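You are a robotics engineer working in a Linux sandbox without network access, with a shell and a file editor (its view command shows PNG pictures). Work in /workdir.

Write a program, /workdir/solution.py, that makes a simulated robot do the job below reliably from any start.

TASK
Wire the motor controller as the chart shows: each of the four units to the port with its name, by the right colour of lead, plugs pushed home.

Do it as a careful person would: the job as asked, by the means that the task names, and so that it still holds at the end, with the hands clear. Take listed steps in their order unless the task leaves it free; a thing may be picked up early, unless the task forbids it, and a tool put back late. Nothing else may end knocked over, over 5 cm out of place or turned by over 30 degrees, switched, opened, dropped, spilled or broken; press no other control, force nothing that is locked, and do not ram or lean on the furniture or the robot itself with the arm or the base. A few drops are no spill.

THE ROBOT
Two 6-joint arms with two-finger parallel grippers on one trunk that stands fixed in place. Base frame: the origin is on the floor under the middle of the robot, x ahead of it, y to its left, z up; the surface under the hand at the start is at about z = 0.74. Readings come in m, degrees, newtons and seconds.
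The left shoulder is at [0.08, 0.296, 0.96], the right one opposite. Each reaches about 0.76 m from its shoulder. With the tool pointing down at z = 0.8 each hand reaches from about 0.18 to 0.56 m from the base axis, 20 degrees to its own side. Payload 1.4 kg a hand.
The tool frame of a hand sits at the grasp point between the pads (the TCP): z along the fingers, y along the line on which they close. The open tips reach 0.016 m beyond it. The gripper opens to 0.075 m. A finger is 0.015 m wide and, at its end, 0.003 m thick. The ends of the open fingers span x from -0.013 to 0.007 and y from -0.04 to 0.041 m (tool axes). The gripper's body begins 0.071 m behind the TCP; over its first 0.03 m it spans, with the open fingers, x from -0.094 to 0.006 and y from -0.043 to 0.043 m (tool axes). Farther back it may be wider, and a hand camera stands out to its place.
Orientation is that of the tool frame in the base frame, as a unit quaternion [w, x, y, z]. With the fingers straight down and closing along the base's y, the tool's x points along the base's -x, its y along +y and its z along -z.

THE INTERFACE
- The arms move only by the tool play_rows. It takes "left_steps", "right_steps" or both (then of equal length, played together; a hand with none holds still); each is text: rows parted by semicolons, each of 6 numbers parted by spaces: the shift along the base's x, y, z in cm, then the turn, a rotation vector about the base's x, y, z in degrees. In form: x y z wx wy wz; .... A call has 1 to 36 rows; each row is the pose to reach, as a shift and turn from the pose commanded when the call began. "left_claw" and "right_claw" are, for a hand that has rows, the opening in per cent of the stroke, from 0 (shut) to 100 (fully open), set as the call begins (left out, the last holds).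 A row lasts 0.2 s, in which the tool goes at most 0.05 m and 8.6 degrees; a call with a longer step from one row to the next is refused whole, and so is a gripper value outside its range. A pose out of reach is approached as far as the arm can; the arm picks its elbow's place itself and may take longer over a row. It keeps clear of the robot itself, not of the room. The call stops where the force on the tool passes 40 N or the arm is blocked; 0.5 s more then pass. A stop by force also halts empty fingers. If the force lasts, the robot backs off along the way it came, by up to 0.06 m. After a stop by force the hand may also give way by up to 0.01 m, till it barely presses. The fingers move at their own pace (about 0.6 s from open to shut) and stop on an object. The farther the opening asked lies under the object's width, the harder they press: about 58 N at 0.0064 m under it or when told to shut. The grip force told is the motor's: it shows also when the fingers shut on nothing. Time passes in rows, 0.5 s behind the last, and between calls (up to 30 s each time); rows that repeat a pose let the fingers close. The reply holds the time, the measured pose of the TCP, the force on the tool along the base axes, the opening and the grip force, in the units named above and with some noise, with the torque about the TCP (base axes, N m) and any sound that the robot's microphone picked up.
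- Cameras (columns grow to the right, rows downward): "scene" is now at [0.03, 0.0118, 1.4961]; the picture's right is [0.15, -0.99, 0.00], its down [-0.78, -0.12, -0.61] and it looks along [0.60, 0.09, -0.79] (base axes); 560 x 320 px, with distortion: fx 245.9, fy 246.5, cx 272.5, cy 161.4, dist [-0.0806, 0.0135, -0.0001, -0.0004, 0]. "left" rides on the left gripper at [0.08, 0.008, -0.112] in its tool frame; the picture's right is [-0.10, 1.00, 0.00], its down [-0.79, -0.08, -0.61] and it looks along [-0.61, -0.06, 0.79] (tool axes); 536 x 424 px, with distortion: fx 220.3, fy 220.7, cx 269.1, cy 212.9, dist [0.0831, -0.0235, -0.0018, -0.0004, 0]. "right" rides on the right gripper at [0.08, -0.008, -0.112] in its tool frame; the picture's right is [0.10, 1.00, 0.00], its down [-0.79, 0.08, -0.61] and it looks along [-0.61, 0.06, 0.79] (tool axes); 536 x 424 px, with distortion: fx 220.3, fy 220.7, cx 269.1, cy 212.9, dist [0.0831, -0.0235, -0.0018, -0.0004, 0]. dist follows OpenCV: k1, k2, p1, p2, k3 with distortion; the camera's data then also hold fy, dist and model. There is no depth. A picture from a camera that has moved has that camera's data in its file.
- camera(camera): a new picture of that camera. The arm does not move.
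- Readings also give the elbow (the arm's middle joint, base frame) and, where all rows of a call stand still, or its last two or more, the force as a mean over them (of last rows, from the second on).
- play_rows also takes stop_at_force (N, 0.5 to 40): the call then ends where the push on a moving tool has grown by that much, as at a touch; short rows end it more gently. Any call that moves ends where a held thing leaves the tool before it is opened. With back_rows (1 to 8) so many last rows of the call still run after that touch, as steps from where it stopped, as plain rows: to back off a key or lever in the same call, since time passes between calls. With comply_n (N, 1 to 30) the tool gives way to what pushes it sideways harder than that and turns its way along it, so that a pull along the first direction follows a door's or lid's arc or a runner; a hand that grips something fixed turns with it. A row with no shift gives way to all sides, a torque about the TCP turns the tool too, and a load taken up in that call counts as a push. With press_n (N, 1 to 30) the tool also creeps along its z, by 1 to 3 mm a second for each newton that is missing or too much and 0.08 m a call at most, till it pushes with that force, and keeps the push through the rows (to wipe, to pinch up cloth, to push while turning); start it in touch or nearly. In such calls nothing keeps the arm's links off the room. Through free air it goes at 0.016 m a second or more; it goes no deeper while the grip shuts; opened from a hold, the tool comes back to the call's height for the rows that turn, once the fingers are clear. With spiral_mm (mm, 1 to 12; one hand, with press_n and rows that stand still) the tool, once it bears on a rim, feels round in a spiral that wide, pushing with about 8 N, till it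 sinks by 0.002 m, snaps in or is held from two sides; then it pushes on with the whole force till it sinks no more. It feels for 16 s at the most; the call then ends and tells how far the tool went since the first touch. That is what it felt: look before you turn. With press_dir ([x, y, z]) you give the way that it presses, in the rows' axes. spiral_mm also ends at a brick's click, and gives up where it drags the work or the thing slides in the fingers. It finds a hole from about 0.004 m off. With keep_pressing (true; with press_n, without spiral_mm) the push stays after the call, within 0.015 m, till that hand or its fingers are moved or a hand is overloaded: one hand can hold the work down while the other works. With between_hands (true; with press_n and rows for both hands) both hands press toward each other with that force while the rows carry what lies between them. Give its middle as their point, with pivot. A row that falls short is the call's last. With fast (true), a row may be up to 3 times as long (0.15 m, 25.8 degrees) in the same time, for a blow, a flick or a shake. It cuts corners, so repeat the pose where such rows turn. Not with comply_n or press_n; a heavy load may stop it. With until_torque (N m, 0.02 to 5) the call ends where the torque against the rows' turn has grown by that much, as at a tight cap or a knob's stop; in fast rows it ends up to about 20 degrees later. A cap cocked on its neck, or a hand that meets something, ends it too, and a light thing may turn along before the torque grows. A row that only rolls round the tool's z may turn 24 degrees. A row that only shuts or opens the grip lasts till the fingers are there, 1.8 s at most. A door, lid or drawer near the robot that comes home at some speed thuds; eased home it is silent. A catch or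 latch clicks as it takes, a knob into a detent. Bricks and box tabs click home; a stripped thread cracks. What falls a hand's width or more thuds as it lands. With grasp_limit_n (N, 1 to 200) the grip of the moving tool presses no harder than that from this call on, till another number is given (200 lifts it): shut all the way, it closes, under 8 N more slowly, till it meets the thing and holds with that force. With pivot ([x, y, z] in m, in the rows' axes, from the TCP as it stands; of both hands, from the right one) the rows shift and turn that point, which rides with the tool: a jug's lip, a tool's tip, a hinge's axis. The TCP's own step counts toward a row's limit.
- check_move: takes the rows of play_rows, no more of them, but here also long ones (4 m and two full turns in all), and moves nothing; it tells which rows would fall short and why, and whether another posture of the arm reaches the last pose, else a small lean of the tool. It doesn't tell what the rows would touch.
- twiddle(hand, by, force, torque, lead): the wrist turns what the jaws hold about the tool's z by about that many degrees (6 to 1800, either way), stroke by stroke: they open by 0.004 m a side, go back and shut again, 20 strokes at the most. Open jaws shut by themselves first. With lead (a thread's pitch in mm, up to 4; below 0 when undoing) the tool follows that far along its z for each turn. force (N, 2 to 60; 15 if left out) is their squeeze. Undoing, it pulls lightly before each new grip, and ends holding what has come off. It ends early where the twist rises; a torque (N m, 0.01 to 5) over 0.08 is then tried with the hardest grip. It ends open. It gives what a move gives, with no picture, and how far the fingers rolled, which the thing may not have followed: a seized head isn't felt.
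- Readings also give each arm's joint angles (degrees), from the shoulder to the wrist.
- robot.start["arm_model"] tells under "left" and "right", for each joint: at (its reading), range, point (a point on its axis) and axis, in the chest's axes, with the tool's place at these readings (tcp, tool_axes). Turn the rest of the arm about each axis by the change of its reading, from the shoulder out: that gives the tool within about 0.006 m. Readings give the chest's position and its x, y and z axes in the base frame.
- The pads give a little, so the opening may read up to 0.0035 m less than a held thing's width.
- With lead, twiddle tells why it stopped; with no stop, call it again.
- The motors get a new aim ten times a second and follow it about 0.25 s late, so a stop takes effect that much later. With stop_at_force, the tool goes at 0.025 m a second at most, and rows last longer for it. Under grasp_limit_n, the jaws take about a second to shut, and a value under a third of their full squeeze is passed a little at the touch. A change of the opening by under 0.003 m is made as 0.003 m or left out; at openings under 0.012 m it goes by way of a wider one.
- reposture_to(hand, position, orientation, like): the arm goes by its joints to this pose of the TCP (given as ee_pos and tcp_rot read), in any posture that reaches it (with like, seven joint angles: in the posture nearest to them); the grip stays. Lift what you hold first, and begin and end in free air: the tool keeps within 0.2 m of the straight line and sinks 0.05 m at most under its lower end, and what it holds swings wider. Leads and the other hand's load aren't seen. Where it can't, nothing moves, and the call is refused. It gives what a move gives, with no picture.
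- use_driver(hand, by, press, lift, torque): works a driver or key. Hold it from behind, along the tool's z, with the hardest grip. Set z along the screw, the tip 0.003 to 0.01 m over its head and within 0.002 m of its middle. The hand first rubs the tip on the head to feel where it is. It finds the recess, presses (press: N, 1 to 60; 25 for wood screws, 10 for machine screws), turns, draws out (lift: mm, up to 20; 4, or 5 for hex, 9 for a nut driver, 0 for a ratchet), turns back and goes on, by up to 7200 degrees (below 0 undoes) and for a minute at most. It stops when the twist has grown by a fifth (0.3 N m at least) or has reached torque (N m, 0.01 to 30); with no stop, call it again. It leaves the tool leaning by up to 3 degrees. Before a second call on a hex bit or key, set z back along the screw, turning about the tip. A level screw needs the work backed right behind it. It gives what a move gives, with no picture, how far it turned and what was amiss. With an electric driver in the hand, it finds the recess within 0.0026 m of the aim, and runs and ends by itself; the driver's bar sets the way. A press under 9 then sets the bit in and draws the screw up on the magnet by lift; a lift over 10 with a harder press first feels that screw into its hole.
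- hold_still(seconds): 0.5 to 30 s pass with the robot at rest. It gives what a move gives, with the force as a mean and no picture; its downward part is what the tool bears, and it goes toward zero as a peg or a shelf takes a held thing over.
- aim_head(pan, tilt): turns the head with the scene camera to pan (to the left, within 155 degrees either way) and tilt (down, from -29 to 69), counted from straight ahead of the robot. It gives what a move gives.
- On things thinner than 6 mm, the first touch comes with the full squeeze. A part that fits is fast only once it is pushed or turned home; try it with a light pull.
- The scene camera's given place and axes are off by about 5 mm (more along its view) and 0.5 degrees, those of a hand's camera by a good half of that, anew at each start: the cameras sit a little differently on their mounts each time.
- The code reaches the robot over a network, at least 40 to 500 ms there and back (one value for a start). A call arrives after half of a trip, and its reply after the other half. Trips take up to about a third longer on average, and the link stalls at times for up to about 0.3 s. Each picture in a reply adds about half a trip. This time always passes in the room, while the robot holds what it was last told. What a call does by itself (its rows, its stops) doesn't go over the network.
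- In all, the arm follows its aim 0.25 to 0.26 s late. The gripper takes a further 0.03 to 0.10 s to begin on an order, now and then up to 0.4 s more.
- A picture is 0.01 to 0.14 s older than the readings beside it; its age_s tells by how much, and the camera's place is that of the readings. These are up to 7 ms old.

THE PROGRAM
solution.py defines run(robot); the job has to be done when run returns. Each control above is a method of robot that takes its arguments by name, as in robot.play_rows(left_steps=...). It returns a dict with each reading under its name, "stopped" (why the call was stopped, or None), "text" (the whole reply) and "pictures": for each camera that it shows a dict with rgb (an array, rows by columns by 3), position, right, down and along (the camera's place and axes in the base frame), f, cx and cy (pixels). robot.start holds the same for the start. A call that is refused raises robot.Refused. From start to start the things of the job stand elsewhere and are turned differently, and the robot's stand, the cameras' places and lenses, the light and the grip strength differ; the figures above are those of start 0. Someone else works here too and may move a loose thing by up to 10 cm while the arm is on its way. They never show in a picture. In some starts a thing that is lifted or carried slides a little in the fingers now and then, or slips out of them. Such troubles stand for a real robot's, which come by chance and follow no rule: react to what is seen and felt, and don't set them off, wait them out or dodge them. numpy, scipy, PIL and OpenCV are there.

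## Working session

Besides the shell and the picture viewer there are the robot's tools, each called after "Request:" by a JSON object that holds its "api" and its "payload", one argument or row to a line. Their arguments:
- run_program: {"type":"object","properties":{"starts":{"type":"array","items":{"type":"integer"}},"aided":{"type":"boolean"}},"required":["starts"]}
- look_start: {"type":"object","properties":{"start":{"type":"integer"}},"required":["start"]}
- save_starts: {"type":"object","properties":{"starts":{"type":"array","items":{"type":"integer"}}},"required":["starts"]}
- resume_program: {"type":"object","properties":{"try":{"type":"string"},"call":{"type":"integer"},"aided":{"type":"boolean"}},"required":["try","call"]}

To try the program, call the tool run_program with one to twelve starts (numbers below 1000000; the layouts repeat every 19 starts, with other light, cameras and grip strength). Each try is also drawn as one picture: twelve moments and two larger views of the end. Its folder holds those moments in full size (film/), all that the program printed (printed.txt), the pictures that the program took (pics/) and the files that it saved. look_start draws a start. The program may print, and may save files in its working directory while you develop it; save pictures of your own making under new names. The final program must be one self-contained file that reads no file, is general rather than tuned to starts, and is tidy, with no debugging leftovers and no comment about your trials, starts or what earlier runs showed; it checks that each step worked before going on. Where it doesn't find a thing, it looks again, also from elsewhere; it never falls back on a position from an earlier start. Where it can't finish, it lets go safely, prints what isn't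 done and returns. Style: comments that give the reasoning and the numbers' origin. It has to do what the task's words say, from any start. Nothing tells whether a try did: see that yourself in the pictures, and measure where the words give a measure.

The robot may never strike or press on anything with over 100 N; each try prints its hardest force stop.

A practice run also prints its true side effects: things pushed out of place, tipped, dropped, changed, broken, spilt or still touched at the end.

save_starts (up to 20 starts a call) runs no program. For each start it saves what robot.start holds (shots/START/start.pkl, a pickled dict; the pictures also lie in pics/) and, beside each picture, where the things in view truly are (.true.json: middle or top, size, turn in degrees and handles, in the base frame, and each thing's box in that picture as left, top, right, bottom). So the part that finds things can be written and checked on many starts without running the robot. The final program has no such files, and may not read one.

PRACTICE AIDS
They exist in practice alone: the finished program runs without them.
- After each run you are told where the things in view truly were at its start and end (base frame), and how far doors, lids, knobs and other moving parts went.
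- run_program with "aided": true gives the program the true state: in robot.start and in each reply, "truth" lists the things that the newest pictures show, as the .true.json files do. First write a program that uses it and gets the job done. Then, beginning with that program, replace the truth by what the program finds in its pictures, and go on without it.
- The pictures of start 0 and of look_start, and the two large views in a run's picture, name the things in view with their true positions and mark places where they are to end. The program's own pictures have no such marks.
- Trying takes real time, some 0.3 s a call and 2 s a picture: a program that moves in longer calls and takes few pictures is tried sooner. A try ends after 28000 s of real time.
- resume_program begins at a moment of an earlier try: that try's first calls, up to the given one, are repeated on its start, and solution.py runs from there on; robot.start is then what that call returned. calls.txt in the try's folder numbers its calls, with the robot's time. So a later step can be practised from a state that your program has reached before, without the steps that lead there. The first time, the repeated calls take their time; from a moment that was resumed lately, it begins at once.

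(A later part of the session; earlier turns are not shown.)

View /workdir/tmp/a.png

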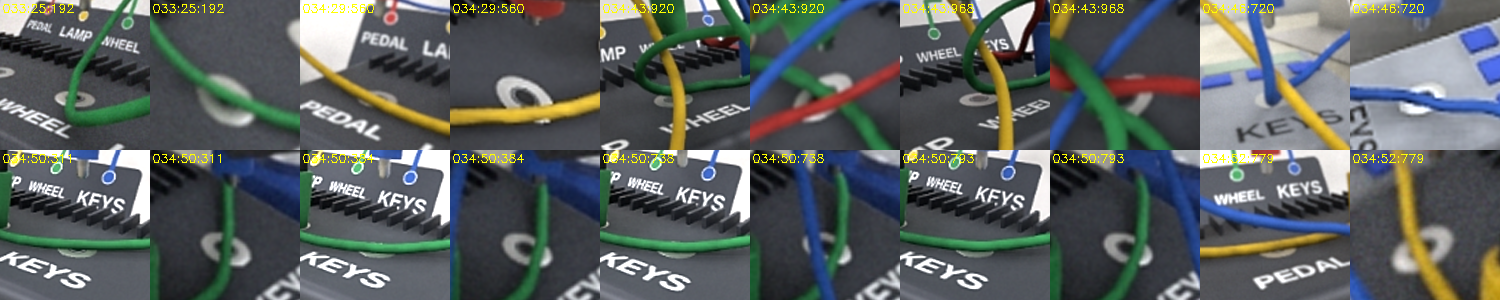

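```bash
cd /workdir && ls && wc -l src/*.py && cat src/a_geom.py && cat src/c_arm.py
```

```text
data
dev
pics
runs
shots
solution.py
src
start0
tmp
  176 src/a_geom.py
  317 src/b_vision.py
  199 src/c_arm.py
  193 src/d_plan.py
   78 src/d_push.py
  442 src/e_job.py
 1405 total
"""Wire four units to their ports on the motor controller, as the chart shows.

The head camera finds the row of boxes and reads the chart. As the hands lie some degrees from
where they are read, each arm then calibrates itself on the sockets' rings. Lead by lead, each plug
is taken from the table, stood upright, aimed with both hand cameras, felt into its socket and
pushed till it snaps.

Lengths are in m and angles in degrees; a pose is a 4 x 4 matrix. Unless said otherwise, places are
in the bench frame: on the table under the middle of the four ports, x away from the robot, z up.
"""
from collections import Counter, namedtuple
from contextlib import suppress
from functools import lru_cache
from itertools import chain, islice, permutations, product

import cv2
import numpy as np
from numpy.linalg import inv, norm
from scipy.optimize import least_squares
from scipy.sparse.csgraph import dijkstra
from scipy.spatial import cKDTree
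from scipy.spatial.transform import Rotation

# ------------------------------------------------------------------------------------- the parts
# The boxes are screwed down as one rigid row. Its dimensions, and the plug's, were triangulated
# from hand camera pictures; where the row stands is found anew each time.
UNITS = ("LAMP", "KEYS", "WHEEL", "PEDAL")      # names from left to right, on bench and chart alike
PORTS = ("PEDAL", "LAMP", "WHEEL", "KEYS")
SOCKET_NAMES = [name + " unit" for name in UNITS] + [name + " port" for name in PORTS]
SOCKETS = np.array([(-.0058, .2990, .035), (-.0058, .1962, .030),
                    (-.0058, -.1890, .040), (-.0058, -.2884, .050),
                    (0, .0776, .060), (0, .0259, .060), (0, -.0259, .060), (0, -.0776, .060)])
BOXES = np.array([[(-.045, .269, 0), (.065, .329, .035)],       # two opposite corners: LAMP
                  [(-.045, .157, 0), (.065, .235, .030)],       # KEYS
                  [(-.045, -.218, 0), (.065, -.160, .040)],     # WHEEL
                  [(-.045, -.320, 0), (.065, -.256, .050)],     # PEDAL
                  [(-.045, -.120, 0), (.065, .120, .060)]])     # controller
BOX_REDS = (1.1, .65, .25, .25, .3)             # their red channel, as a share of the table's
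BLUE_BOX = UNITS.index("WHEEL")                 # nothing blue shows on it
FITTINGS = np.array([[(.015, .163, .030), (.060, .229, .036)],      # keys and display
                     [(.022, -.211, .040), (.066, -.167, .058)],    # wheel
                     [(.030, .285, .035), (.090, .385, .110)],      # lamp on its neck
                     [(.035, -.120, .060), (.065, .120, .068)]])    # cooling fins
TABS = np.array([[(-.067, y - .011, 0), (-.045, y + .011, .005)] for y in BOXES[:, :, 1].mean(1)])
SEATED = SOCKETS[:, None] + [(-.008, -.008, 0), (.008, .008, .05)]  # what a plugged-in plug fills
BACKDROP = np.array([(.15, -.6, 0), (.5, .6, .3)])                  # the chart stands in here
TABLE = np.array([(-9, -9, -9), (9, 9, 0)])
TABLE_Z = .74                                   # in the base frame, as the task gives it
# A plug's body is a rounded square bar; its frame lies mid-body, with z toward the pin.
PLUG_RADIUS, PLUG_HALF, PIN_TIP = .007, .0133, .0233
CABLE_LENGTH = .49
SHUT_HAND = np.array([(0, -.2, 1), (-1.1, 1, 1), (1.1, 1, 1)])  # what it hides from its own camera
HUES = {"red": 0, "yellow": 24, "green": 67, "blue": 110}       # OpenCV's scale, 0 to 180

X, Y, Z = np.eye(3)


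class Trouble(Exception):
    """A step did not work out."""


# -------------------------------------------------------------------------------------- geometry
def frame(place=(0, 0, 0), turn=(0, 0, 0)):
    """The pose, or stack of poses, with this origin and rotation vector."""
    turn = np.radians(turn)
    pose = np.zeros(turn.shape[:-1] + (4, 4))
    pose[..., :3, :3] = Rotation.from_rotvec(turn).as_matrix()
    pose[..., :3, 3] = place
    pose[..., 3, 3] = 1
    return pose


def apply(pose, points):
    return np.asarray(points) @ pose[:3, :3].T + pose[:3, 3]


def unit(vector):
    return vector / norm(vector, axis=-1, keepdims=True)


def heading(vector):
    return np.degrees(np.arctan2(vector[1], vector[0]))


def angle(a, b):
    return np.degrees(np.arccos(np.clip(unit(a) @ unit(b), -1, 1)))


def gap(start, end):
    """The shift and the turn that lead from one pose to another, as six numbers."""
    turn = Rotation.from_matrix(end[:3, :3] @ start[:3, :3].T).as_rotvec()
    return np.r_[end[:3, 3] - start[:3, 3], np.degrees(turn)]


def moved(pose, step):
    """The pose after a shift (three numbers), or after a shift and a turn (six)."""
    step = np.r_[step, 0, 0, 0]
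    result = frame(turn=step[3:6]) @ pose
    result[:3, 3] = pose[:3, 3] + step[:3]
    return result


def tool_pose(place, yaw, lean, roll=0):
    """Fingers down, then leaning toward the heading yaw and, by roll, to the left of it."""
    return frame(place, yaw * Z) @ frame(turn=roll * X) @ frame(turn=(180 - lean) * Y)


def lying_plug(place, yaw):
    """A level plug whose pin points toward the heading yaw."""
    return frame(place, yaw * Z) @ frame(turn=90 * Y)


def grid(*axes):
    return np.stack(np.meshgrid(*axes, indexing="ij"), -1)


def inside(box, points, grow=0):
    return np.all((points > box[0] - grow) & (points < box[1] + grow), -1)


def corners(box, grow=0):
    return grid(*np.transpose([box[0] - grow, box[1] + grow])).reshape(-1, 3)


# ------------------------------------------------------------------------------------ kinematics
# Link lengths and joint ranges as in robot.start["arm_model"], without its fixed third joint.
UPPER_ARM, FOREARM, WRIST, CRANK = .264, .2522, .074, 13.76
FLANGE_TO_TCP = np.array([.044, 0, .1666])
JOINT_LOW = np.array([-148, -88, 35, -88, 2, -118])     # 8 mm short of full stretch
JOINT_HIGH = np.array([173, 118, 175, 88, 178, 118])


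def shoulder(side):
    return np.array([.06, .3 * side, .96])


def forward(side, joints):
    """TCP poses (base frame) for rows of joint angles, and the lever of the hand's weight about
    each joint."""
    links = (shoulder(side), .02 * X, UPPER_ARM * Z, FOREARM * Z, WRIST * Z, 0 * Z)
    axes = (-side * Z, Y, Y, Y, -side * X, -side * Z)
    pose, hinges = np.eye(4), []
    for link, axis, turn in zip(links, axes, (joints - (0, 0, CRANK, -CRANK, 90, 0)).T):
        pose = pose @ frame(link, np.outer(turn, axis))
        hinges.append((pose[:, :3, 3], pose[:, :3, :3] @ axis))
    weight_at = pose[:, :3, 3] + .05 * pose[:, :3, 2]
    levers = [np.cross(weight_at - point, axis)[:, 2] for point, axis in hinges]
    return pose @ frame(FLANGE_TO_TCP), np.transpose(levers)


def inverse(side, pose):
    """Joint angles for a TCP pose (base frame); out of reach, the elbow comes out stretched."""
    flange = apply(pose, -FLANGE_TO_TCP) - shoulder(side)
    swing = np.arctan2(flange[1], flange[0])
    ahead = np.array([np.cos(swing), np.sin(swing), 0])
    tool_x, tool_y, tool_z = pose[:3, :3].T
    pitch = np.arctan2(tool_z @ ahead, tool_z[2]) % (2 * np.pi)
    aside = np.arcsin(np.clip(tool_z[1] * ahead[0] - tool_z[0] * ahead[1], -1, 1))
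    out, up = flange @ ahead - .02 - WRIST * np.sin(pitch), flange[2] - WRIST * np.cos(pitch)
    cosine = (out ** 2 + up ** 2 - UPPER_ARM ** 2 - FOREARM ** 2) / (2 * UPPER_ARM * FOREARM)
    bend = np.arccos(np.clip(cosine, -1, 1))
    lift = np.arctan2(out, up) - np.arctan2(FOREARM * np.sin(bend),
                                            UPPER_ARM + FOREARM * np.cos(bend))
    elbow = bend + np.radians(CRANK)
    unrolled_x = ahead * np.cos(pitch) - Z * np.sin(pitch)
    roll = np.arctan2(unrolled_x @ tool_y, unrolled_x @ tool_x)
    return np.degrees([-side * swing, lift, elbow, pitch - lift - elbow,
                       np.pi / 2 + side * aside, side * roll])


def slopes(function, at, step=1e-3):
    """A function's value and its Jacobian, by differences."""
    value = function(at)
    return value, np.stack([(function(at + d) - value) / step for d in np.eye(len(at)) * step], -1)


# ------------------------------------------------------------------------------------------ arms
# How an arm differs from its readings: the mean and spread of each error, as fitted to camera
# tours over the sockets. They only start the calibration, which finds each arm's own values.
ERROR_MEAN, ERROR_SPREAD = np.transpose([
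    (0, 1), (0, .6), (0, .5), (0, 5), (.5, 1.5), (0, 3),        # the joints' zeros
    (1.2, 1), (.5, 1), (2.7, 1.5), (2, 1.5),                    # sag of joints 2 to 5, per m of lever
    (.22, .1), (.22, .1),                                       # play of joints 4 and 5
    (0, 15), (0, 10), (-10, 6), (0, .4), (-1.5, .5), (0, .5),   # the arm's foot: mm and degrees
    (0, 2), (0, 2), (0, 3), (0, .3), (0, .3), (0, .3)])         # the camera's mount, likewise
JITTER = np.array([.0005] * 3 + [.12] * 3)      # what that model leaves unexplained in one picture
STIFFNESS = np.array([400, 400, 300, 11, 11, 11])       # N m per radian, from deflection under load
STROKE = .075


class Link:
    """Passes calls on to the robot and keeps its latest readings and the sounds it heard."""

    def __init__(self, robot):
        self.robot, self.readings, self.sounds = robot, dict(robot.start), ""

    def call(self, control, **arguments):
        try:
            reply = getattr(self.robot, control)(**arguments)
        except self.robot.Refused as refusal:
            raise Trouble(f"{control} was refused: {refusal}") from refusal
        self.readings.update(reply)
        self.sounds += str(reply.get("heard") or "")
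        if reply["stopped"]:
            raise Trouble(reply["stopped"])
        return reply

    def view(self, camera):
        return View(self.call("camera", camera=camera)["pictures"][camera])

    def heard(self, sound):
        """How often the sound has been heard so far."""
        return self.sounds.count(sound)


class Arm:
    """One arm, steered in the bench frame through a model of its errors that each look refines."""

    def __init__(self, link, name):
        self.link, self.name, self.side = link, name, 1 if name == "left" else -1
        self.mount = inv(self.read_pose()) @ View(link.readings["pictures"][name]).pose
        self.base = np.eye(4)                   # the base in the bench frame, once that is found
        self.errors = np.zeros(len(ERROR_MEAN))         # in spreads from the mean
        self.doubt = np.eye(len(ERROR_MEAN))            # their covariance
        self.sightings = []
        self.opening = STROKE
        self.held = None                        # the pose of a plug in the fingers (tool frame)

    def read(self, key):
        return self.link.readings[self.name + "_" + key]

    def read_pose(self):
        turn = Rotation.from_quat(np.roll(self.read("tcp_rot"), -1)).as_rotvec()
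        return frame(self.read("ee_pos"), np.degrees(turn))

    def parts(self, errors):
        zeros, sag, play, foot, mount = np.split(ERROR_MEAN + ERROR_SPREAD * errors, (6, 10, 12, 18))
        pivot = shoulder(self.side)
        return (zeros, np.r_[0, sag, 0], np.r_[0, 0, 0, play, 0],
                self.base @ frame(pivot + foot[:3] / 1000, foot[3:]) @ frame(-pivot),
                self.mount @ frame(mount[:3] / 1000, mount[3:]))

    def model(self, joints, errors):
        """The true poses of the hand and of its camera for rows of joint readings."""
        zeros, sag, play, foot, mount = self.parts(errors)
        levers = forward(self.side, joints + zeros)[1]
        joints = joints + zeros + sag * levers + play * np.tanh(levers / .012)
        hands = foot @ forward(self.side, joints)[0]
        return hands, hands @ mount

    @property
    def pose(self):
        return self.model(inverse(self.side, self.read_pose())[None], self.errors)[0][0]

    def joints_for(self, poses):
        """Joint readings for some poses; the small sag and play are left to settle()."""
        zeros, _, _, foot, _ = self.parts(self.errors)
        return np.array([inverse(self.side, pose) for pose in inv(foot) @ np.array(poses)]) - zeros

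    def reaches(self, *poses, spare=3):
        """Whether some poses are in reach, both as they will be read and as they truly are."""
        true = [inverse(self.side, pose) for pose in inv(self.base) @ np.array(poses)]
        joints = np.r_[self.joints_for(poses), true]
        return np.all((joints > JOINT_LOW + spare) & (joints < JOINT_HIGH - spare))

    def bearing(self, place):
        return heading(place - apply(self.base, shoulder(self.side)))

    def look(self):
        """A picture with its true pose; the rings in it also improve the calibration."""
        view = self.link.view(self.name)
        joints = inverse(self.side, view.pose @ inv(self.mount))

        def camera(x):
            hands, cameras = self.model(joints[None], x[6:])
            return moved(hands[0], x[:6] * JITTER) @ inv(hands[0]) @ cameras[0]

        def ring_pixels(x):
            return view.project(SOCKETS, camera(x)).ravel()

        state = np.r_[np.zeros(6), self.errors]
        view.pose = camera(state)
        before = view.pose #DBG
        expected, jacobian = slopes(ring_pixels, state)
        by_jitter, by_errors = jacobian[:, :6], jacobian[:, 6:]
        noise = .25 ** 2 * np.eye(len(expected)) + by_jitter @ by_jitter.T
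        candidates = [(k, pixel) for k, socket in enumerate(SOCKETS)
                      if angle(view.pose[:3, 3] - socket, Z) < 78       # flatter, the hole is a line
                      and norm(view.pose[:3, 3] - socket) < .4          # farther, it is a dot
                      for pixel in ring_candidates(view, socket, .04 if self.sightings else .1)]
        view.rings = match_rings(candidates, expected,
                                 2 * noise + by_errors @ self.doubt @ by_errors.T)
        if len(view.rings) < (3 if len(self.sightings) < 3 else 1):     # at first, one may be chance
            view.rings = {}
        if view.rings:
            rows = [2 * socket + k for socket in view.rings for k in (0, 1)]
            pixels, whiten = np.zeros(len(expected)), np.zeros_like(noise)
            pixels[rows] = np.concatenate(list(view.rings.values()))
            whiten[np.ix_(rows, rows)] = inv(np.linalg.cholesky(noise[np.ix_(rows, rows)]))
            self.sightings.append((joints, pixels, whiten))
            self.calibrate(view)
            miss = whiten @ (pixels - ring_pixels(np.r_[np.zeros(6), self.errors]))
            view.pose = camera(np.r_[(whiten @ by_jitter).T @ miss, self.errors])
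        spy_view(self, view, before) #DBG
        return view

    def calibrate(self, view):
        """Fit the errors to all rings seen so far; the view only lends its lens."""
        joints, pixels, whiten = map(np.array, zip(*self.sightings))

        def misses(errors):
            miss = view.project(SOCKETS, self.model(joints, errors)[1]).reshape(pixels.shape) - pixels
            return np.r_[np.einsum("nij,nj->ni", whiten, miss).ravel(), errors]

        fit = least_squares(misses, self.errors, loss="soft_l1", f_scale=3, max_nfev=12, ftol=1e-4)
        self.errors, self.doubt = fit.x, inv(fit.jac.T @ fit.jac)

    def play(self, joints, opening=None):
        """Run through rows of joint angles, the first of which stands for the present command."""
        self.opening = self.opening if opening is None else opening
        poses = forward(self.side, np.asarray(joints))[0]
        for first in range(0, len(poses) - 1, 36):
            rows = [gap(poses[first], pose) * (100, 100, 100, 1, 1, 1)
                    for pose in poses[first + 1:first + 37]]
            steps = "; ".join(" ".join(f"{value:.3f}" for value in row) for row in rows)
            self.link.call("play_rows", **{self.name + "_steps": steps,
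                                           self.name + "_claw": 100 * self.opening / STROKE})

    def route(self, start, end, step=.035):
        """Poses one row apart: in a straight line, or by the joints where that leaves the reach."""
        whole = gap(start, end)
        count = int(max(norm(whole[:3]) / step, norm(whole[3:]) / 7)) + 1
        poses = [moved(start, share * whole) for share in np.linspace(0, 1, count + 1)]
        if self.reaches(*poses, spare=0):
            return poses
        zeros, _, _, foot, _ = self.parts(self.errors)
        first, last = self.joints_for([start, end]) + zeros
        # The inner joints move the tool most, so they count most toward a row's limit.
        count = int(np.abs(last - first) @ (3, 3, 2, 1.2, 1.2, 1.2) / 9) + 1
        return list(foot @ forward(self.side, np.linspace(first, last, count + 1))[0])

    def go(self, goal, step=.035, opening=None):
        if not self.reaches(goal, spare=0):
            raise Trouble(f"out of the {self.name} arm's reach")
        self.play(self.joints_for(self.route(self.pose, goal, step) + [goal]), opening)

    def settle(self, goal, within, step=.01):
        """Go, and correct by the readings what the joints' friction leaves."""
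        for _ in range(5):
            self.go(goal, step)
            if norm(gap(self.pose, goal)[:3]) < within:
                return

    def back_off(self, distance):
        """Draw back along the fingers, as far as the arm reaches."""
        for share in (1, .6, .3):
            if self.reaches(backed(self.pose, share * distance), spare=0):
                return self.go(backed(self.pose, share * distance), .012)

    def grip(self, opening):
        """Set the fingers, wait for them (0.6 s and up to 0.5 s of delay) and tell their width."""
        self.play(self.joints_for([self.pose] * 5), opening)
        return self.read("grip_width")

    def pressing(self, pose, force):
        """The joint command that holds this pose against an upward force.

        The wrist is forty times softer than the elbow, so a command straight down would only tip
        the hand. Here each joint is led by just as much as the force will push it back.
        """
        joints = self.joints_for([pose])[0]
        rise = slopes(lambda q: forward(self.side, q[None])[0][0, 2, 3], joints)[1]
        return joints - np.degrees(np.degrees(rise) * force / STIFFNESS)
```

```bash
cd /workdir && cat src/d_push.py
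```

```text
# ------------------------------------------------------------------------------------- inserting
class Insertion:
    """The moves of a held plug at its socket; a push lasts from one of them to the next.

    A row is (mm ahead, mm to the left, mm deep, newtons, two tilts). The pin is 10 mm long; rows
    that go deeper make up for what the joints bend past their readings.
    """

    def __init__(self, arm, socket, yaw):
        self.arm, self.held, self.socket, self.yaw = arm, arm.held, socket, yaw
        self.snaps = arm.link.heard("snap")
        self.aim, self.row = np.zeros(2), np.zeros(6)

    @property
    def snapped(self):
        return self.arm.link.heard("snap") > self.snaps

    def hand(self, ahead, left, depth, tilt=(0, 0)):
        return upright(self.held, self.socket, self.yaw, (*(self.aim + (ahead, left)), -depth), tilt)

    def off(self): return mm(apply(frame(turn=-self.yaw * Z), apply(self.arm.pose @ self.arm.held, PIN_TIP * Z) - SOCKETS[self.socket])) #DBG
    def play(self, rows):
        self.arm.play([self.arm.pressing(self.hand(*row[:3], row[4:]), row[3])
                       for row in (self.row, *rows)])
        self.row = rows[-1]

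    def ramp(self, depth, force, count):
        """Change evenly, over so many rows, to a straight push, and stay for one more."""
        rows = np.linspace(self.row, (0, 0, depth, force, 0, 0), count + 1)
        self.play([*rows[1:], rows[-1]])

    def rock(self, tilt):
        """Lean the plug once all round, which frees a pin that binds."""
        self.play([(*self.row[:4], tilt * np.sin(turn), tilt * np.cos(turn))
                   for turn in np.radians(np.arange(0, 361, 45))])

    def shed_cables(self, obstacles):
        """Circle with the pin skimming the ring. A cable that lies there, or that the plug has
        carried down under its shoulder, is left outside and will not be pinched."""
        poses = [max((self.hand(r * np.cos(turn), r * np.sin(turn), 0) for r in (11, 9, 7, 5, 0)),
                     key=lambda pose: min(obstacles.clearance([pose], 2 * PLUG_RADIUS), .002))
                 for turn in np.radians(np.arange(0, 391, 30))]
        self.arm.settle(self.hand(0, 0, -1.5), .0015)
        self.arm.play(self.arm.joints_for([self.arm.pose] + poses))

    def feel(self, aim):
        """Friction holds a resting pin on the hole's chamfer, but a sliding one creeps down it: so
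        circle inward three times under a light push, and rock."""
        self.aim, self.row = np.array(aim), (0, 0, -1, 0, 0, 0)
        self.arm.settle(self.hand(*self.row[:3]), .0008)
        self.above = self.off() #DBG
        self.ramp(4, 3, 3)
        spiral = zip(np.r_[np.linspace(4, 1.5, 18), 0], np.radians(60 * np.arange(1, 20)))
        self.play([(-r * np.sin(turn), r * np.cos(turn), 5.5, 5, 0, 0) for r, turn in spiral])
        self.rock(2)
        self.ramp(7.5, 8, 1)

    def lift(self):
        self.ramp(2, 0, 3)
        self.ramp(-1, 0, 1)

    def drive_home(self):
        """Push ever harder, up to the 25 N that a plug may take, and at last rock it. The catch
        snaps a millimetre before the end, so a firm, rocking push follows it."""
        for force, tilt in ((13, 0), (17, 0), (20, 0), (23, 0), (25, 0), (23, 3), (23, 5)):
            self.ramp(7 + .4 * force, force, 2)
            if tilt and not self.snapped:
                self.rock(tilt)
            if self.snapped:
                self.ramp(17, max(force, 21), 2)
                self.rock(2)
                break
        say('  PUSH', '%d%s' % (force, 'r' * bool(tilt)), self.off(), np.round(self.arm.read('ft_force'))) #DBG
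        self.ramp(10, 1, 6)                     # ease off, or the hand would jump when it opens
        if not self.snapped:
            raise Trouble(f"the plug does not snap into the {SOCKET_NAMES[self.socket]}")
```

```bash
cd /workdir && cat src/e_job.py
```

```text
# ------------------------------------------------------------------------------------------- job
ROW = np.array([(-.05, -.33, 0), (.07, .39, .12)])      # cables may arch anywhere in here
LITTER = np.array([(-9, -9, -9), (9, 9, .02)])          # the table with what lies on it
# Calibration poses of the left hand (x, y, z, yaw, lean, roll), mirrored for the right: from above,
# as when taking a plug and as when plugging it in, for the errors change with the posture.
TOUR = ((-.02, .20, .19, -5, 25, 0), (-.02, .08, .18, -22, 32, 0), (-.05, .18, .18, 15, 22, -5),
        (-.06, .14, .18, -55, 15, 8), (-.12, .30, .11, -85, -32, 0), (-.14, .22, .10, -70, -32, 8),
        (-.13, .22, .11, -100, -30, 12), (-.14, .12, .11, -95, -25, 22),
        (-.04, .25, .16, -6, 58, 0), (-.03, .03, .16, -30, 58, 0), (-.08, -.05, .21, -55, 42, 0))
# Where the pin feels for the hole, in mm ahead and to the left of its aim. Each try covers about
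# 1.5 mm all round; they start a little ahead because the wrist yields backward under the push.
TRIES = ((.7, 0), (.7, 1.5), (.7, -1.5), (3, 0), (-2, 0))
PATIENCE = 18                                   # turns that one socket is given


class Job:
    def __init__(self, robot):
        self.link = Link(robot)
        self.arms = [Arm(self.link, "left"), Arm(self.link, "right")]
        self.base = None                        # the base frame in the bench frame
        self.wiring = {}                        # colour: its two sockets
        self.seated = set()                     # sockets whose plug is home
        self.turns = Counter()                  # by socket: the turns spent on it
        self.failures = Counter()               # by socket: the latest turns that failed in a row
        self.plugs, self.cables = {}, {}        # by colour: what lay loose at the last look

    # ---- getting about
    def other(self, arm):
        return self.arms[arm is self.arms[0]]

    def arms_for(self, colour, socket):
        """The arms that reach a socket; the left one is best for a lead's left end."""
        leftmost = max(self.wiring[colour], key=lambda k: SOCKETS[k, 1])
        arms = self.arms if socket == leftmost else self.arms[::-1]
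        return arms[:1] if socket < len(UNITS) else arms

    def arms_near(self, place):
        return self.arms if place[1] > 0 else self.arms[::-1]

    def anchors(self, colour):
        """Where the cable leaves a lead's seated plugs."""
        return SOCKETS[list(self.seated & set(self.wiring[colour]))] + .04 * Z

    def obstacles(self, colour):
        others = [other for other in HUES if other != colour]
        return Obstacles(self.seated, [plug for other in others for plug in self.plugs[other]],
                         [self.cables[other] for other in others])

    def travel(self, arm, goal, opening=None):
        """Move by the lowest way that keeps 2 cm from everything, or else by the clearest."""
        obstacles, start, ways = Obstacles(self.seated, more=[ROW, LITTER]), arm.pose, []
        for height in (0, .12, .16, .2, .24):
            stops = [lifted(pose, height) for pose in (start, goal) if pose[2, 3] < height] + [goal]
            if arm.reaches(*stops, spare=0):
                poses = [pose for leg in zip([start] + stops, stops) for pose in arm.route(*leg)]
                squeeze = sum(max(.02 - obstacles.clearance([pose], SLIM), 0) for pose in poses)
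                ways.append((squeeze + .02 * height, stops))
        for stop in min(ways, key=lambda way: way[0], default=(0, [goal]))[1]:
            arm.go(stop, opening=opening)

    def park(self, arm):
        """Beside the table's near corner, out of the head camera's sight."""
        goal = arm.base @ tool_pose((.25, .52 * arm.side, 1), 40 * arm.side, 10)
        if self.base is None:
            arm.go(goal, opening=0)
        elif norm(gap(arm.pose, goal)[:3]) > .04:
            self.travel(arm, goal)

    def approach(self, grasp):
        self.park(self.other(grasp.arm))
        self.travel(grasp.arm, backed(grasp.pose, .06), grasp.opening)

    # ---- finding things
    def head_view(self, pan=0, tilt=56):
        for arm in self.arms:
            self.park(arm)
        self.link.call("aim_head", pan=pan, tilt=tilt)
        return self.link.view("scene")

    def orient(self):
        """Find the boxes and read the chart."""
        for pan, tilt in ((0, 56), (15, 50), (-15, 50), (0, 42), (30, 56), (-30, 56)):
            view = self.head_view(pan, tilt)
            bench, score = find_bench(view)
            view.pose = inv(bench) @ view.pose
            wiring = read_chart(view) if score > .65 else None      # wrong places score up to 0.62
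            say('bench', bench[:3, 3], heading(bench[:, 0]), score) #DBG
            if wiring:
                self.base, self.wiring = inv(bench), wiring
                for arm in self.arms:
                    arm.base = self.base
                return
        raise Trouble("the boxes and the chart were not found")

    def calibrate(self, arm):
        """Look at the sockets from all round, if need be once more from farther back."""
        for nearer in (0, .04):
            if len(arm.sightings) >= 8:
                return
            for x, y, z, yaw, lean, roll in TOUR:
                goal = tool_pose((x - nearer, y * arm.side, z), yaw * arm.side, lean, roll * arm.side)
                if arm.reaches(goal):
                    self.travel(arm, goal)
                    arm.look()
            say('cal', arm.name, len(arm.sightings), (ERROR_MEAN + ERROR_SPREAD * arm.errors).round(1).tolist()) #DBG
            self.park(arm)
        if len(arm.sightings) < 8:
            raise Trouble(f"the {arm.name} camera does not find the sockets")

    def survey(self):
        """See from above which plugs are still in, and where the loose plugs and cables lie."""
        view = self.head_view()
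        view.pose = self.base @ view.pose
        # A plug that is pulled out pops; it is then the one that shows least on its socket.
        shown = sorted((plug_evidence(view, colour, socket), socket)
                       for colour in HUES for socket in self.seated & set(self.wiring[colour]))
        lost = len(self.seated) - (self.link.heard("snap") - self.link.heard("pop"))
        self.seated = {socket for _, socket in shown[max(lost, 0):]}
        for colour in HUES:
            loose = len(set(self.wiring[colour]) - self.seated)
            self.plugs[colour] = find_plugs(view, colour, self.seated)[:loose]
            self.cables[colour] = find_cable(view, colour, self.seated)
        say('survey', *['%s(%.0f,%.0f,%.0f)' % (c[0], *mm(p[:2, 3]), heading(p[:, 2])) for c in HUES for p in self.plugs[c]], 'ev', *['%d:%.2f' % (k, e) for e, k in shown[:2]]) #DBG

    def look_closer(self, grasp, colour, plug):
        """The plug as the hand camera sees it; its surroundings are brought up to date too."""
        view, place = grasp.arm.look(), grasp.pose[:3, 3]
        for other in HUES:
            seen = [p for p in find_plugs(view, other, self.seated) if norm(p[:3, 3] - place) < .14]
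            if other == colour:
                self.plugs[other] = seen
            else:
                old, new = self.cables[other], find_cable(view, other, self.seated)
                self.plugs[other] = seen + [before for before in self.plugs[other] if
                                            all(norm(gap(before, now)[:3]) > .02 for now in seen)]
                self.cables[other] = np.r_[old[norm(old - place, axis=1) > .05],
                                           new[norm(new - place, axis=1) <= .05]]
        if not self.plugs[colour]:
            raise Trouble(f"the {colour} plug is no longer there")
        nearest = min(self.plugs[colour], key=lambda seen: norm(gap(seen, plug)[:3]))
        plug, _ = fit_plug([view], colour, nearest, (.3, 4, 4, 15, .3))
        say('  see', pz(plug), np.round(_, 2)); spy_fit([view], plug) #DBG
        return plug

    def trace_leads(self):
        """Look over the whole row with both hand cameras, and find the leads in space."""
        views = []
        say('SWEEP', '-', *sorted(self.seated)) #DBG
        for arm in self.arms:
            self.park(self.other(arm))
            for goal in sweeping_poses(arm):
                self.travel(arm, goal, 0)
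                views.append(arm.look())
        say('SWEPT') #DBG
        return carve_leads(views, self.seated)

    # ---- taking a plug
    def choose_grasp(self, colour, socket, plug):
        """The first grasp with room enough, if any. After two failed turns the plug is moved before
        it is tried again."""
        obstacles = self.obstacles(colour)
        grasps = moving_grasps(self.arms_near(plug[:3, 3]), plug)
        if self.failures[socket] % 4 < 2:
            grasps = chain(ready_grasps(self.arms_for(colour, socket), plug), grasps)
        return next((grasp for grasp in grasps
                     if not snagged(grasp, obstacles) and usable(grasp, obstacles, .003)), None)

    def reach_for(self, colour, socket, plug):
        """Bring a hand near a plug, which may be moved meanwhile. Returns the grasp, or None if
        there is no room for one, and the plug."""
        aimed = None
        for looks_left in (2, 1, 0):
            grasp = self.choose_grasp(colour, socket, plug)
            if not grasp:
                break
            self.approach(grasp)
            if not looks_left or aimed and alike(aimed, grasp):
                break
            aimed, plug = grasp, self.look_closer(grasp, colour, plug)
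        if grasp: say('  grasp', grasp.arm.name, grasp.purpose, pz(grasp.pose)) #DBG
        return grasp, plug

    def take(self, grasp, colour, plug):
        """Close the fingers on a plug, after a last look from 2 cm."""
        arm, relative = grasp.arm, inv(plug) @ grasp.pose
        for _ in range(3):                      # its stiff cable may still push it along
            arm.settle(backed(plug @ relative, .02), .0015)
            view = arm.look()
            before, (plug, (share,)) = plug, fit_plug([view], colour, plug, (.1, 4, 4, 10, .1))
            say('  near', mm(gap(before, plug)[:3]), gap(before, plug)[5].round(1), round(share, 2)); spy_fit([view], plug) #DBG
            if share > .4 and norm(gap(before, plug)[:3]) < .004:
                break
        else:
            raise Trouble(f"the {colour} plug has moved")
        arm.go(plug @ relative, .006)
        say('  down', mm(gap(plug @ relative, arm.pose)[:3])) #DBG
        # The 14 mm body reads up to 3.5 mm short; a cable caught beside it adds up to 4 mm.
        width = arm.grip(0)
        if not .0095 < width < (.0155 if grasp.purpose == "plug" else .021):
            raise Trouble(f"the fingers closed to {width * 1000:.0f} mm, not on the {colour} plug")
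        # The pads have centred the plug between them and squared it.
        held = inv(arm.pose) @ plug
        arm.held = frame(held[:3, 3] * (1, 0, 1), heading(held[[2, 0], 2]) * Y)
        if held[1, 1] < 0:
            arm.held = arm.held @ frame(turn=180 * Z)
        say('  held', width, pz(arm.held)) #DBG

    # ---- getting a plug to a better place
    def choose_pull(self, colour, socket, leads):
        """A pinch on a lead near its loose end, and the hand's way from there to the open table.
        Each time it starts at another distance from the end, so that a miss is not repeated."""
        points, anchors = leads.pop(colour), self.anchors(colour)
        if not len(points):
            raise Trouble(f"the {colour} lead is not in sight")
        # With both ends loose, start at the far one; the outermost points may be strays.
        order = np.argsort(self.arms_for(colour, socket)[0].side * points[:, 1])
        beads, along = follow_lead(points, [*anchors, points[order[len(order) // 20]]][0])
        obstacles = Obstacles(self.seated, cables=leads.values(), more=[TABLE])
        middle = SOCKETS[list(self.wiring[colour]), 1].mean()
        for grasp, length in cable_grasps(self.arms_near(beads[along.argmax()]), beads, along,
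                                          .045 + .02 * (self.failures[socket] % 3)):
            # The tips may brush what the cable lies on.
            raised = grasp._replace(pose=moved(grasp.pose, .007 * Z))
            if usable(raised, obstacles, .003) and not snagged(grasp, obstacles):
                x, y = grasp.pose[:2, 3]        # in the open already, it is drawn along the row
                aside = (middle - y) / 3 if x > -.15 else np.copysign(.07, middle - y)
                way = pulling_way(grasp, (-.2, y + aside), anchors, length)
                poses = [pose for leg in zip(way, way[1:]) for pose in grasp.arm.route(*leg, .015)]
                if grasp.arm.reaches(*way) and obstacles.clearance(poses, grasp.opening) > .004:
                    say('  pinch', grasp.arm.name, pz(grasp.pose), mm([length, along.max()]), mm(way[-1][:3, 3])) #DBG
                    return grasp, way
        raise Trouble(f"no room to take the {colour} lead")

    def pull_out(self, colour, socket):
        """Draw a plug that is hidden or hemmed in onto the open table by its cable."""
        grasp, way = self.choose_pull(colour, socket, self.trace_leads())
        arm = grasp.arm
        self.approach(grasp)
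        arm.look()                              # calibrates the arm for this posture
        arm.settle(backed(grasp.pose, .02), .0015)
        arm.go(grasp.pose, .006)
        width = arm.grip(0)
        say('  drag', width) #DBG
        if not .001 < width < .008:
            raise Trouble(f"the fingers closed to {width * 1000:.0f} mm, not on the {colour} cable")
        for stop in way:
            arm.go(stop, .015)
            say('   way', arm.read('grip_width'), arm.read('ft_force')) #DBG
        arm.grip(SLIM)
        arm.back_off(.05)

    def clear_spot(self, arm, colour, socket):
        """The hand's pose that lays a held plug on the nearest spot where it can be taken well."""
        obstacles, plug = self.obstacles(colour), arm.pose @ arm.held
        taker, anchors = self.arms_for(colour, socket)[0], self.anchors(colour)
        cables = cKDTree(np.r_[obstacles.cables, [(9, 9, 9)]])

        def cost(spot):
            nearest = cables.query(apply(spot, np.outer((.01, -.01, -.03), Z)))[0].min()
            return norm(spot[:3, 3] - plug[:3, 3]) + 10 * max(.03 - nearest, 0)

        spots = sorted((lying_plug(place, taker.side * yaw) for yaw in (95, 115, 75)
                        for place in product(np.arange(-.25, -.1, .015), np.arange(-.4, .41, .025),
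                                             [PLUG_RADIUS + .001])
                        if np.all(norm(anchors - place, axis=1) < CABLE_LENGTH - .05)), key=cost)
        # The cable may turn the plug once it is free, so leeway for that is asked for first. If no
        # spot will do, the plug at least goes toward the arm that is to take it.
        onward = sorted(spots, key=lambda spot: norm(spot[:2, 3] - (-.18, .2 * taker.side)))
        for spot, (room, turns) in chain(product(spots, [(.015, (-12, 12))]),
                                         product(spots, [(.006, (0,))]), product(onward, [(0, ())])):
            goal = spot @ inv(arm.held)
            goal = moved(goal, max(.001 - apply(goal, hand_points(SLIM))[:, 2].min(), 0) * Z)
            retakes = (next(ready_grasps([taker], spot @ frame(turn=turn * X))) for turn in turns)
            if (usable(Grasp(arm, goal, SLIM, "move"), obstacles, .008)
                    and all(usable(grasp, obstacles, room) for grasp in retakes)):
                say('  lay', pz(spot), room) #DBG
                return goal
        raise Trouble(f"no clear spot for the {colour} plug")

    def lay_down(self, arm, colour, socket):
        goal = self.clear_spot(arm, colour, socket)
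        arm.back_off(.03)
        self.travel(arm, lifted(goal, .06))
        arm.go(lifted(goal, goal[2, 3] + .012), .02)
        arm.go(goal, .005)
        arm.grip(SLIM)
        arm.held = None
        arm.back_off(.06)

    # ---- plugging in
    def locate(self, arm, colour, views, guess, doubt):
        """Fit a held plug, leaving out what the fingers hide from the other hand's camera."""
        hand = arm.pose

        def hidden(view, places):
            rays = unit(view.pose[:3, 3] - places)[:, None] * np.arange(0, .06, .001)[:, None]
            own = norm(gap(hand @ arm.mount, view.pose)[:3]) < .03
            return in_fingers(hand, places[:, None] + rays, .014, .014).any(1) & ~own

        plug, shares = fit_plug(views, colour, guess, doubt, hidden)
        g = gap(np.eye(4), inv(guess) @ plug); spy_fit(views, plug) #DBG
        say('    fit', mm(g[:3]), g[3:5].round(1), np.round(shares, 2), truth(colour, inv(self.base) @ plug)) #DBG
        return plug, shares

    def aim(self, arm, colour, socket):
        """Bring the plug upright over its socket and measure it there with both cameras, as it may
        have slid in the fingers. Returns the hand's yaw."""
        helper, obstacles = self.other(arm), Obstacles(self.seated)
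        yaw = max(arm.bearing(SOCKETS[socket]) + np.array([0, -8, 8, -16, 16]), key=lambda yaw: min(
            .006, obstacles.clearance([upright(arm.held, socket, yaw, (0, 0, -2))], .022)))
        arm.back_off(.05)
        self.travel(arm, lifted(upright(arm.held, socket, yaw, (-100, 0, 0)), .125))
        over = upright(arm.held, socket, yaw, (0, 0, 33))       # any lower, the ring is seen too flat
        arm.go(over, .02)
        self.travel(helper, watching_pose(helper, SOCKETS[socket] + .03 * Z, over), 0)
        say('  yaw', round(yaw), round(arm.bearing(SOCKETS[socket])), 'post', pz(helper.pose)); checkpoint(self, colour, socket, arm.name, yaw) #DBG
        views = [arm.look(), helper.look()]
        say('  ring', [(v.rings[socket] - v.project(SOCKETS[socket])[0]).round(1).tolist() if socket in v.rings else None for v in views]) #DBG
        # The hand's own camera tells all but the distance; the other adds that if it sees well.
        taken = arm.pose @ arm.held
        plug, (share,) = self.locate(arm, colour, views[:1], taken, (.1, 2, 3, 1, .1))
        better, shares = self.locate(arm, colour, views, plug, (2, 1, 3, .5, .1))
        pivoted, fits = self.locate(arm, colour, views, better, (3, 1, 3, .5, 15))
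        if fits[1] > max(shares[1] + .2, .75):  # little of it shows, so a pivot needs clear proof
            better, shares = pivoted, fits
        if min(shares) > .6 and views[1].rings and abs((inv(plug) @ better)[0, 3]) < .004:
            plug, share = better, shares[0]
        slide = gap(taken, plug)                # held by an end or a corner, it would tip over
        if share < .45 or norm(slide[:3]) > .007 or norm(slide[3:]) > 15:
            raise Trouble(f"the {colour} plug is not where the fingers took it")
        arm.held = inv(arm.pose) @ plug
        return yaw

    def find_hole(self, insertion, colour):
        """Feel for the hole till the pin stands at the catch, 4 to 5 mm deep. On the chamfer it
        gets no deeper than 2 mm."""
        arm, socket = insertion.arm, insertion.socket
        for aim in TRIES:
            checkpoint(self, colour, socket, arm.name, insertion.yaw, *aim) #DBG
            insertion.feel(aim)
            expected = insertion.hand(*-insertion.aim / 2, 3.5) @ arm.held
            plug, (share,) = self.locate(arm, colour, [self.other(arm).look()], expected,
                                         (2, .1, 4, .1, .1))
            seen, read = (SOCKETS[socket, 2] - apply(pose, PIN_TIP * Z)[2]
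                          for pose in (plug, arm.pose @ arm.held))
            say('  tap', *aim, insertion.above, insertion.off(), 'sunk', mm(seen)) #DBG
            felt = read - .0025                 # at 8 N the joints bend that much past their readings
            depth = (felt + seen) / 2 if share > .4 and -.002 < seen < .008 else felt
            if depth > .0035 or felt > .005 or insertion.snapped:
                return
            insertion.lift()
        raise Trouble(f"the {colour} plug does not find the hole of the {SOCKET_NAMES[socket]}")

    def plug_in(self, arm, colour, socket):
        insertion = Insertion(arm, socket, self.aim(arm, colour, socket))
        try:
            insertion.shed_cables(Obstacles(self.seated))
            self.find_hole(insertion, colour)
            insertion.drive_home()
        except Trouble:
            if not insertion.snapped:
                arm.go(insertion.hand(0, 0, -20), .005)
                raise
        self.seated.add(socket)
        arm.held = None
        arm.grip(.022)
        arm.go(insertion.hand(-30, 0, 2), .01)
        arm.go(lifted(insertion.hand(-90, 0, 0), .11), .02)
        self.park(self.other(arm))

    # ---- the whole job
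    def next_socket(self):
        """Short leads first, as the long ones stretch across them, and of a lead's two ends the
        one that drags the other least. A socket that takes many turns waits for the others."""
        def order(step):
            colour, socket = step
            side = self.arms_for(colour, socket)[0].side
            far_end = min(self.plugs[colour], key=lambda plug: side * plug[1, 3], default=np.eye(4))
            return (self.turns[socket] // 6, np.ptp(SOCKETS[list(self.wiring[colour]), 1]),
                    norm(far_end[:3, 3] - SOCKETS[socket]))

        return min(((colour, socket) for colour in HUES for socket in self.wiring[colour]
                    if socket not in self.seated and self.turns[socket] < PATIENCE),
                   key=order, default=(None, None))

    def take_turn(self, colour, socket):
        """Plug one socket, or at least get its plug to a better place: by the cable if the plug is
        not seen, if there is no room to take it, or after three failed turns."""
        side, grasp = self.arms_for(colour, socket)[0].side, None
        if self.plugs[colour] and self.failures[socket] % 4 < 3:
            plug = max(self.plugs[colour], key=lambda plug: side * plug[1, 3])
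            grasp, plug = self.reach_for(colour, socket, plug)
        if grasp:
            self.take(grasp, colour, plug)
            (self.plug_in if grasp.purpose == "plug" else self.lay_down)(grasp.arm, colour, socket)
        else:
            self.pull_out(colour, socket)

    def let_go(self, arm, colour, socket):
        """After trouble: lay down what is still held, or else open the hand and draw it back."""
        with suppress(Trouble):
            if arm.held is not None and arm.grip(0) > .002:
                self.park(self.other(arm))
                self.lay_down(arm, colour, socket)
        with suppress(Trouble):
            if arm.held is not None or arm.pose[2, 3] < .22:
                arm.held = None
                arm.grip(SLIM)
                arm.back_off(.04)

    def work(self):
        """Turn by turn; a turn that fails before it has a socket counts under None."""
        while self.turns[None] < PATIENCE:
            if sum(self.turns.values()) >= DBG.get('turns', 99): return #DBG
            colour = socket = None
            try:
                if self.base is None:
                    self.orient()
                for arm in self.arms:
                    self.calibrate(arm)
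                checkpoint(self) #DBG
                self.survey()
                colour, socket = self.next_socket()
                if socket is None:
                    break
                say('==', colour, SOCKET_NAMES[socket]) #DBG
                self.take_turn(colour, socket)
                self.failures[socket] = 0
            except Trouble as trouble:
                say('TROUBLE', trouble) #DBG
                print(f"Setback: {trouble}.")
                self.failures[socket] += 1
                for arm in self.arms:
                    self.let_go(arm, colour, socket)
            self.turns[socket] += 1
        empty = [name for socket, name in enumerate(SOCKET_NAMES) if socket not in self.seated]
        say('END', empty) #DBG
        print("Not plugged in: " + ", ".join(empty) if empty else "All eight plugs are home.")


def run(robot):
    Job(robot).work()
```

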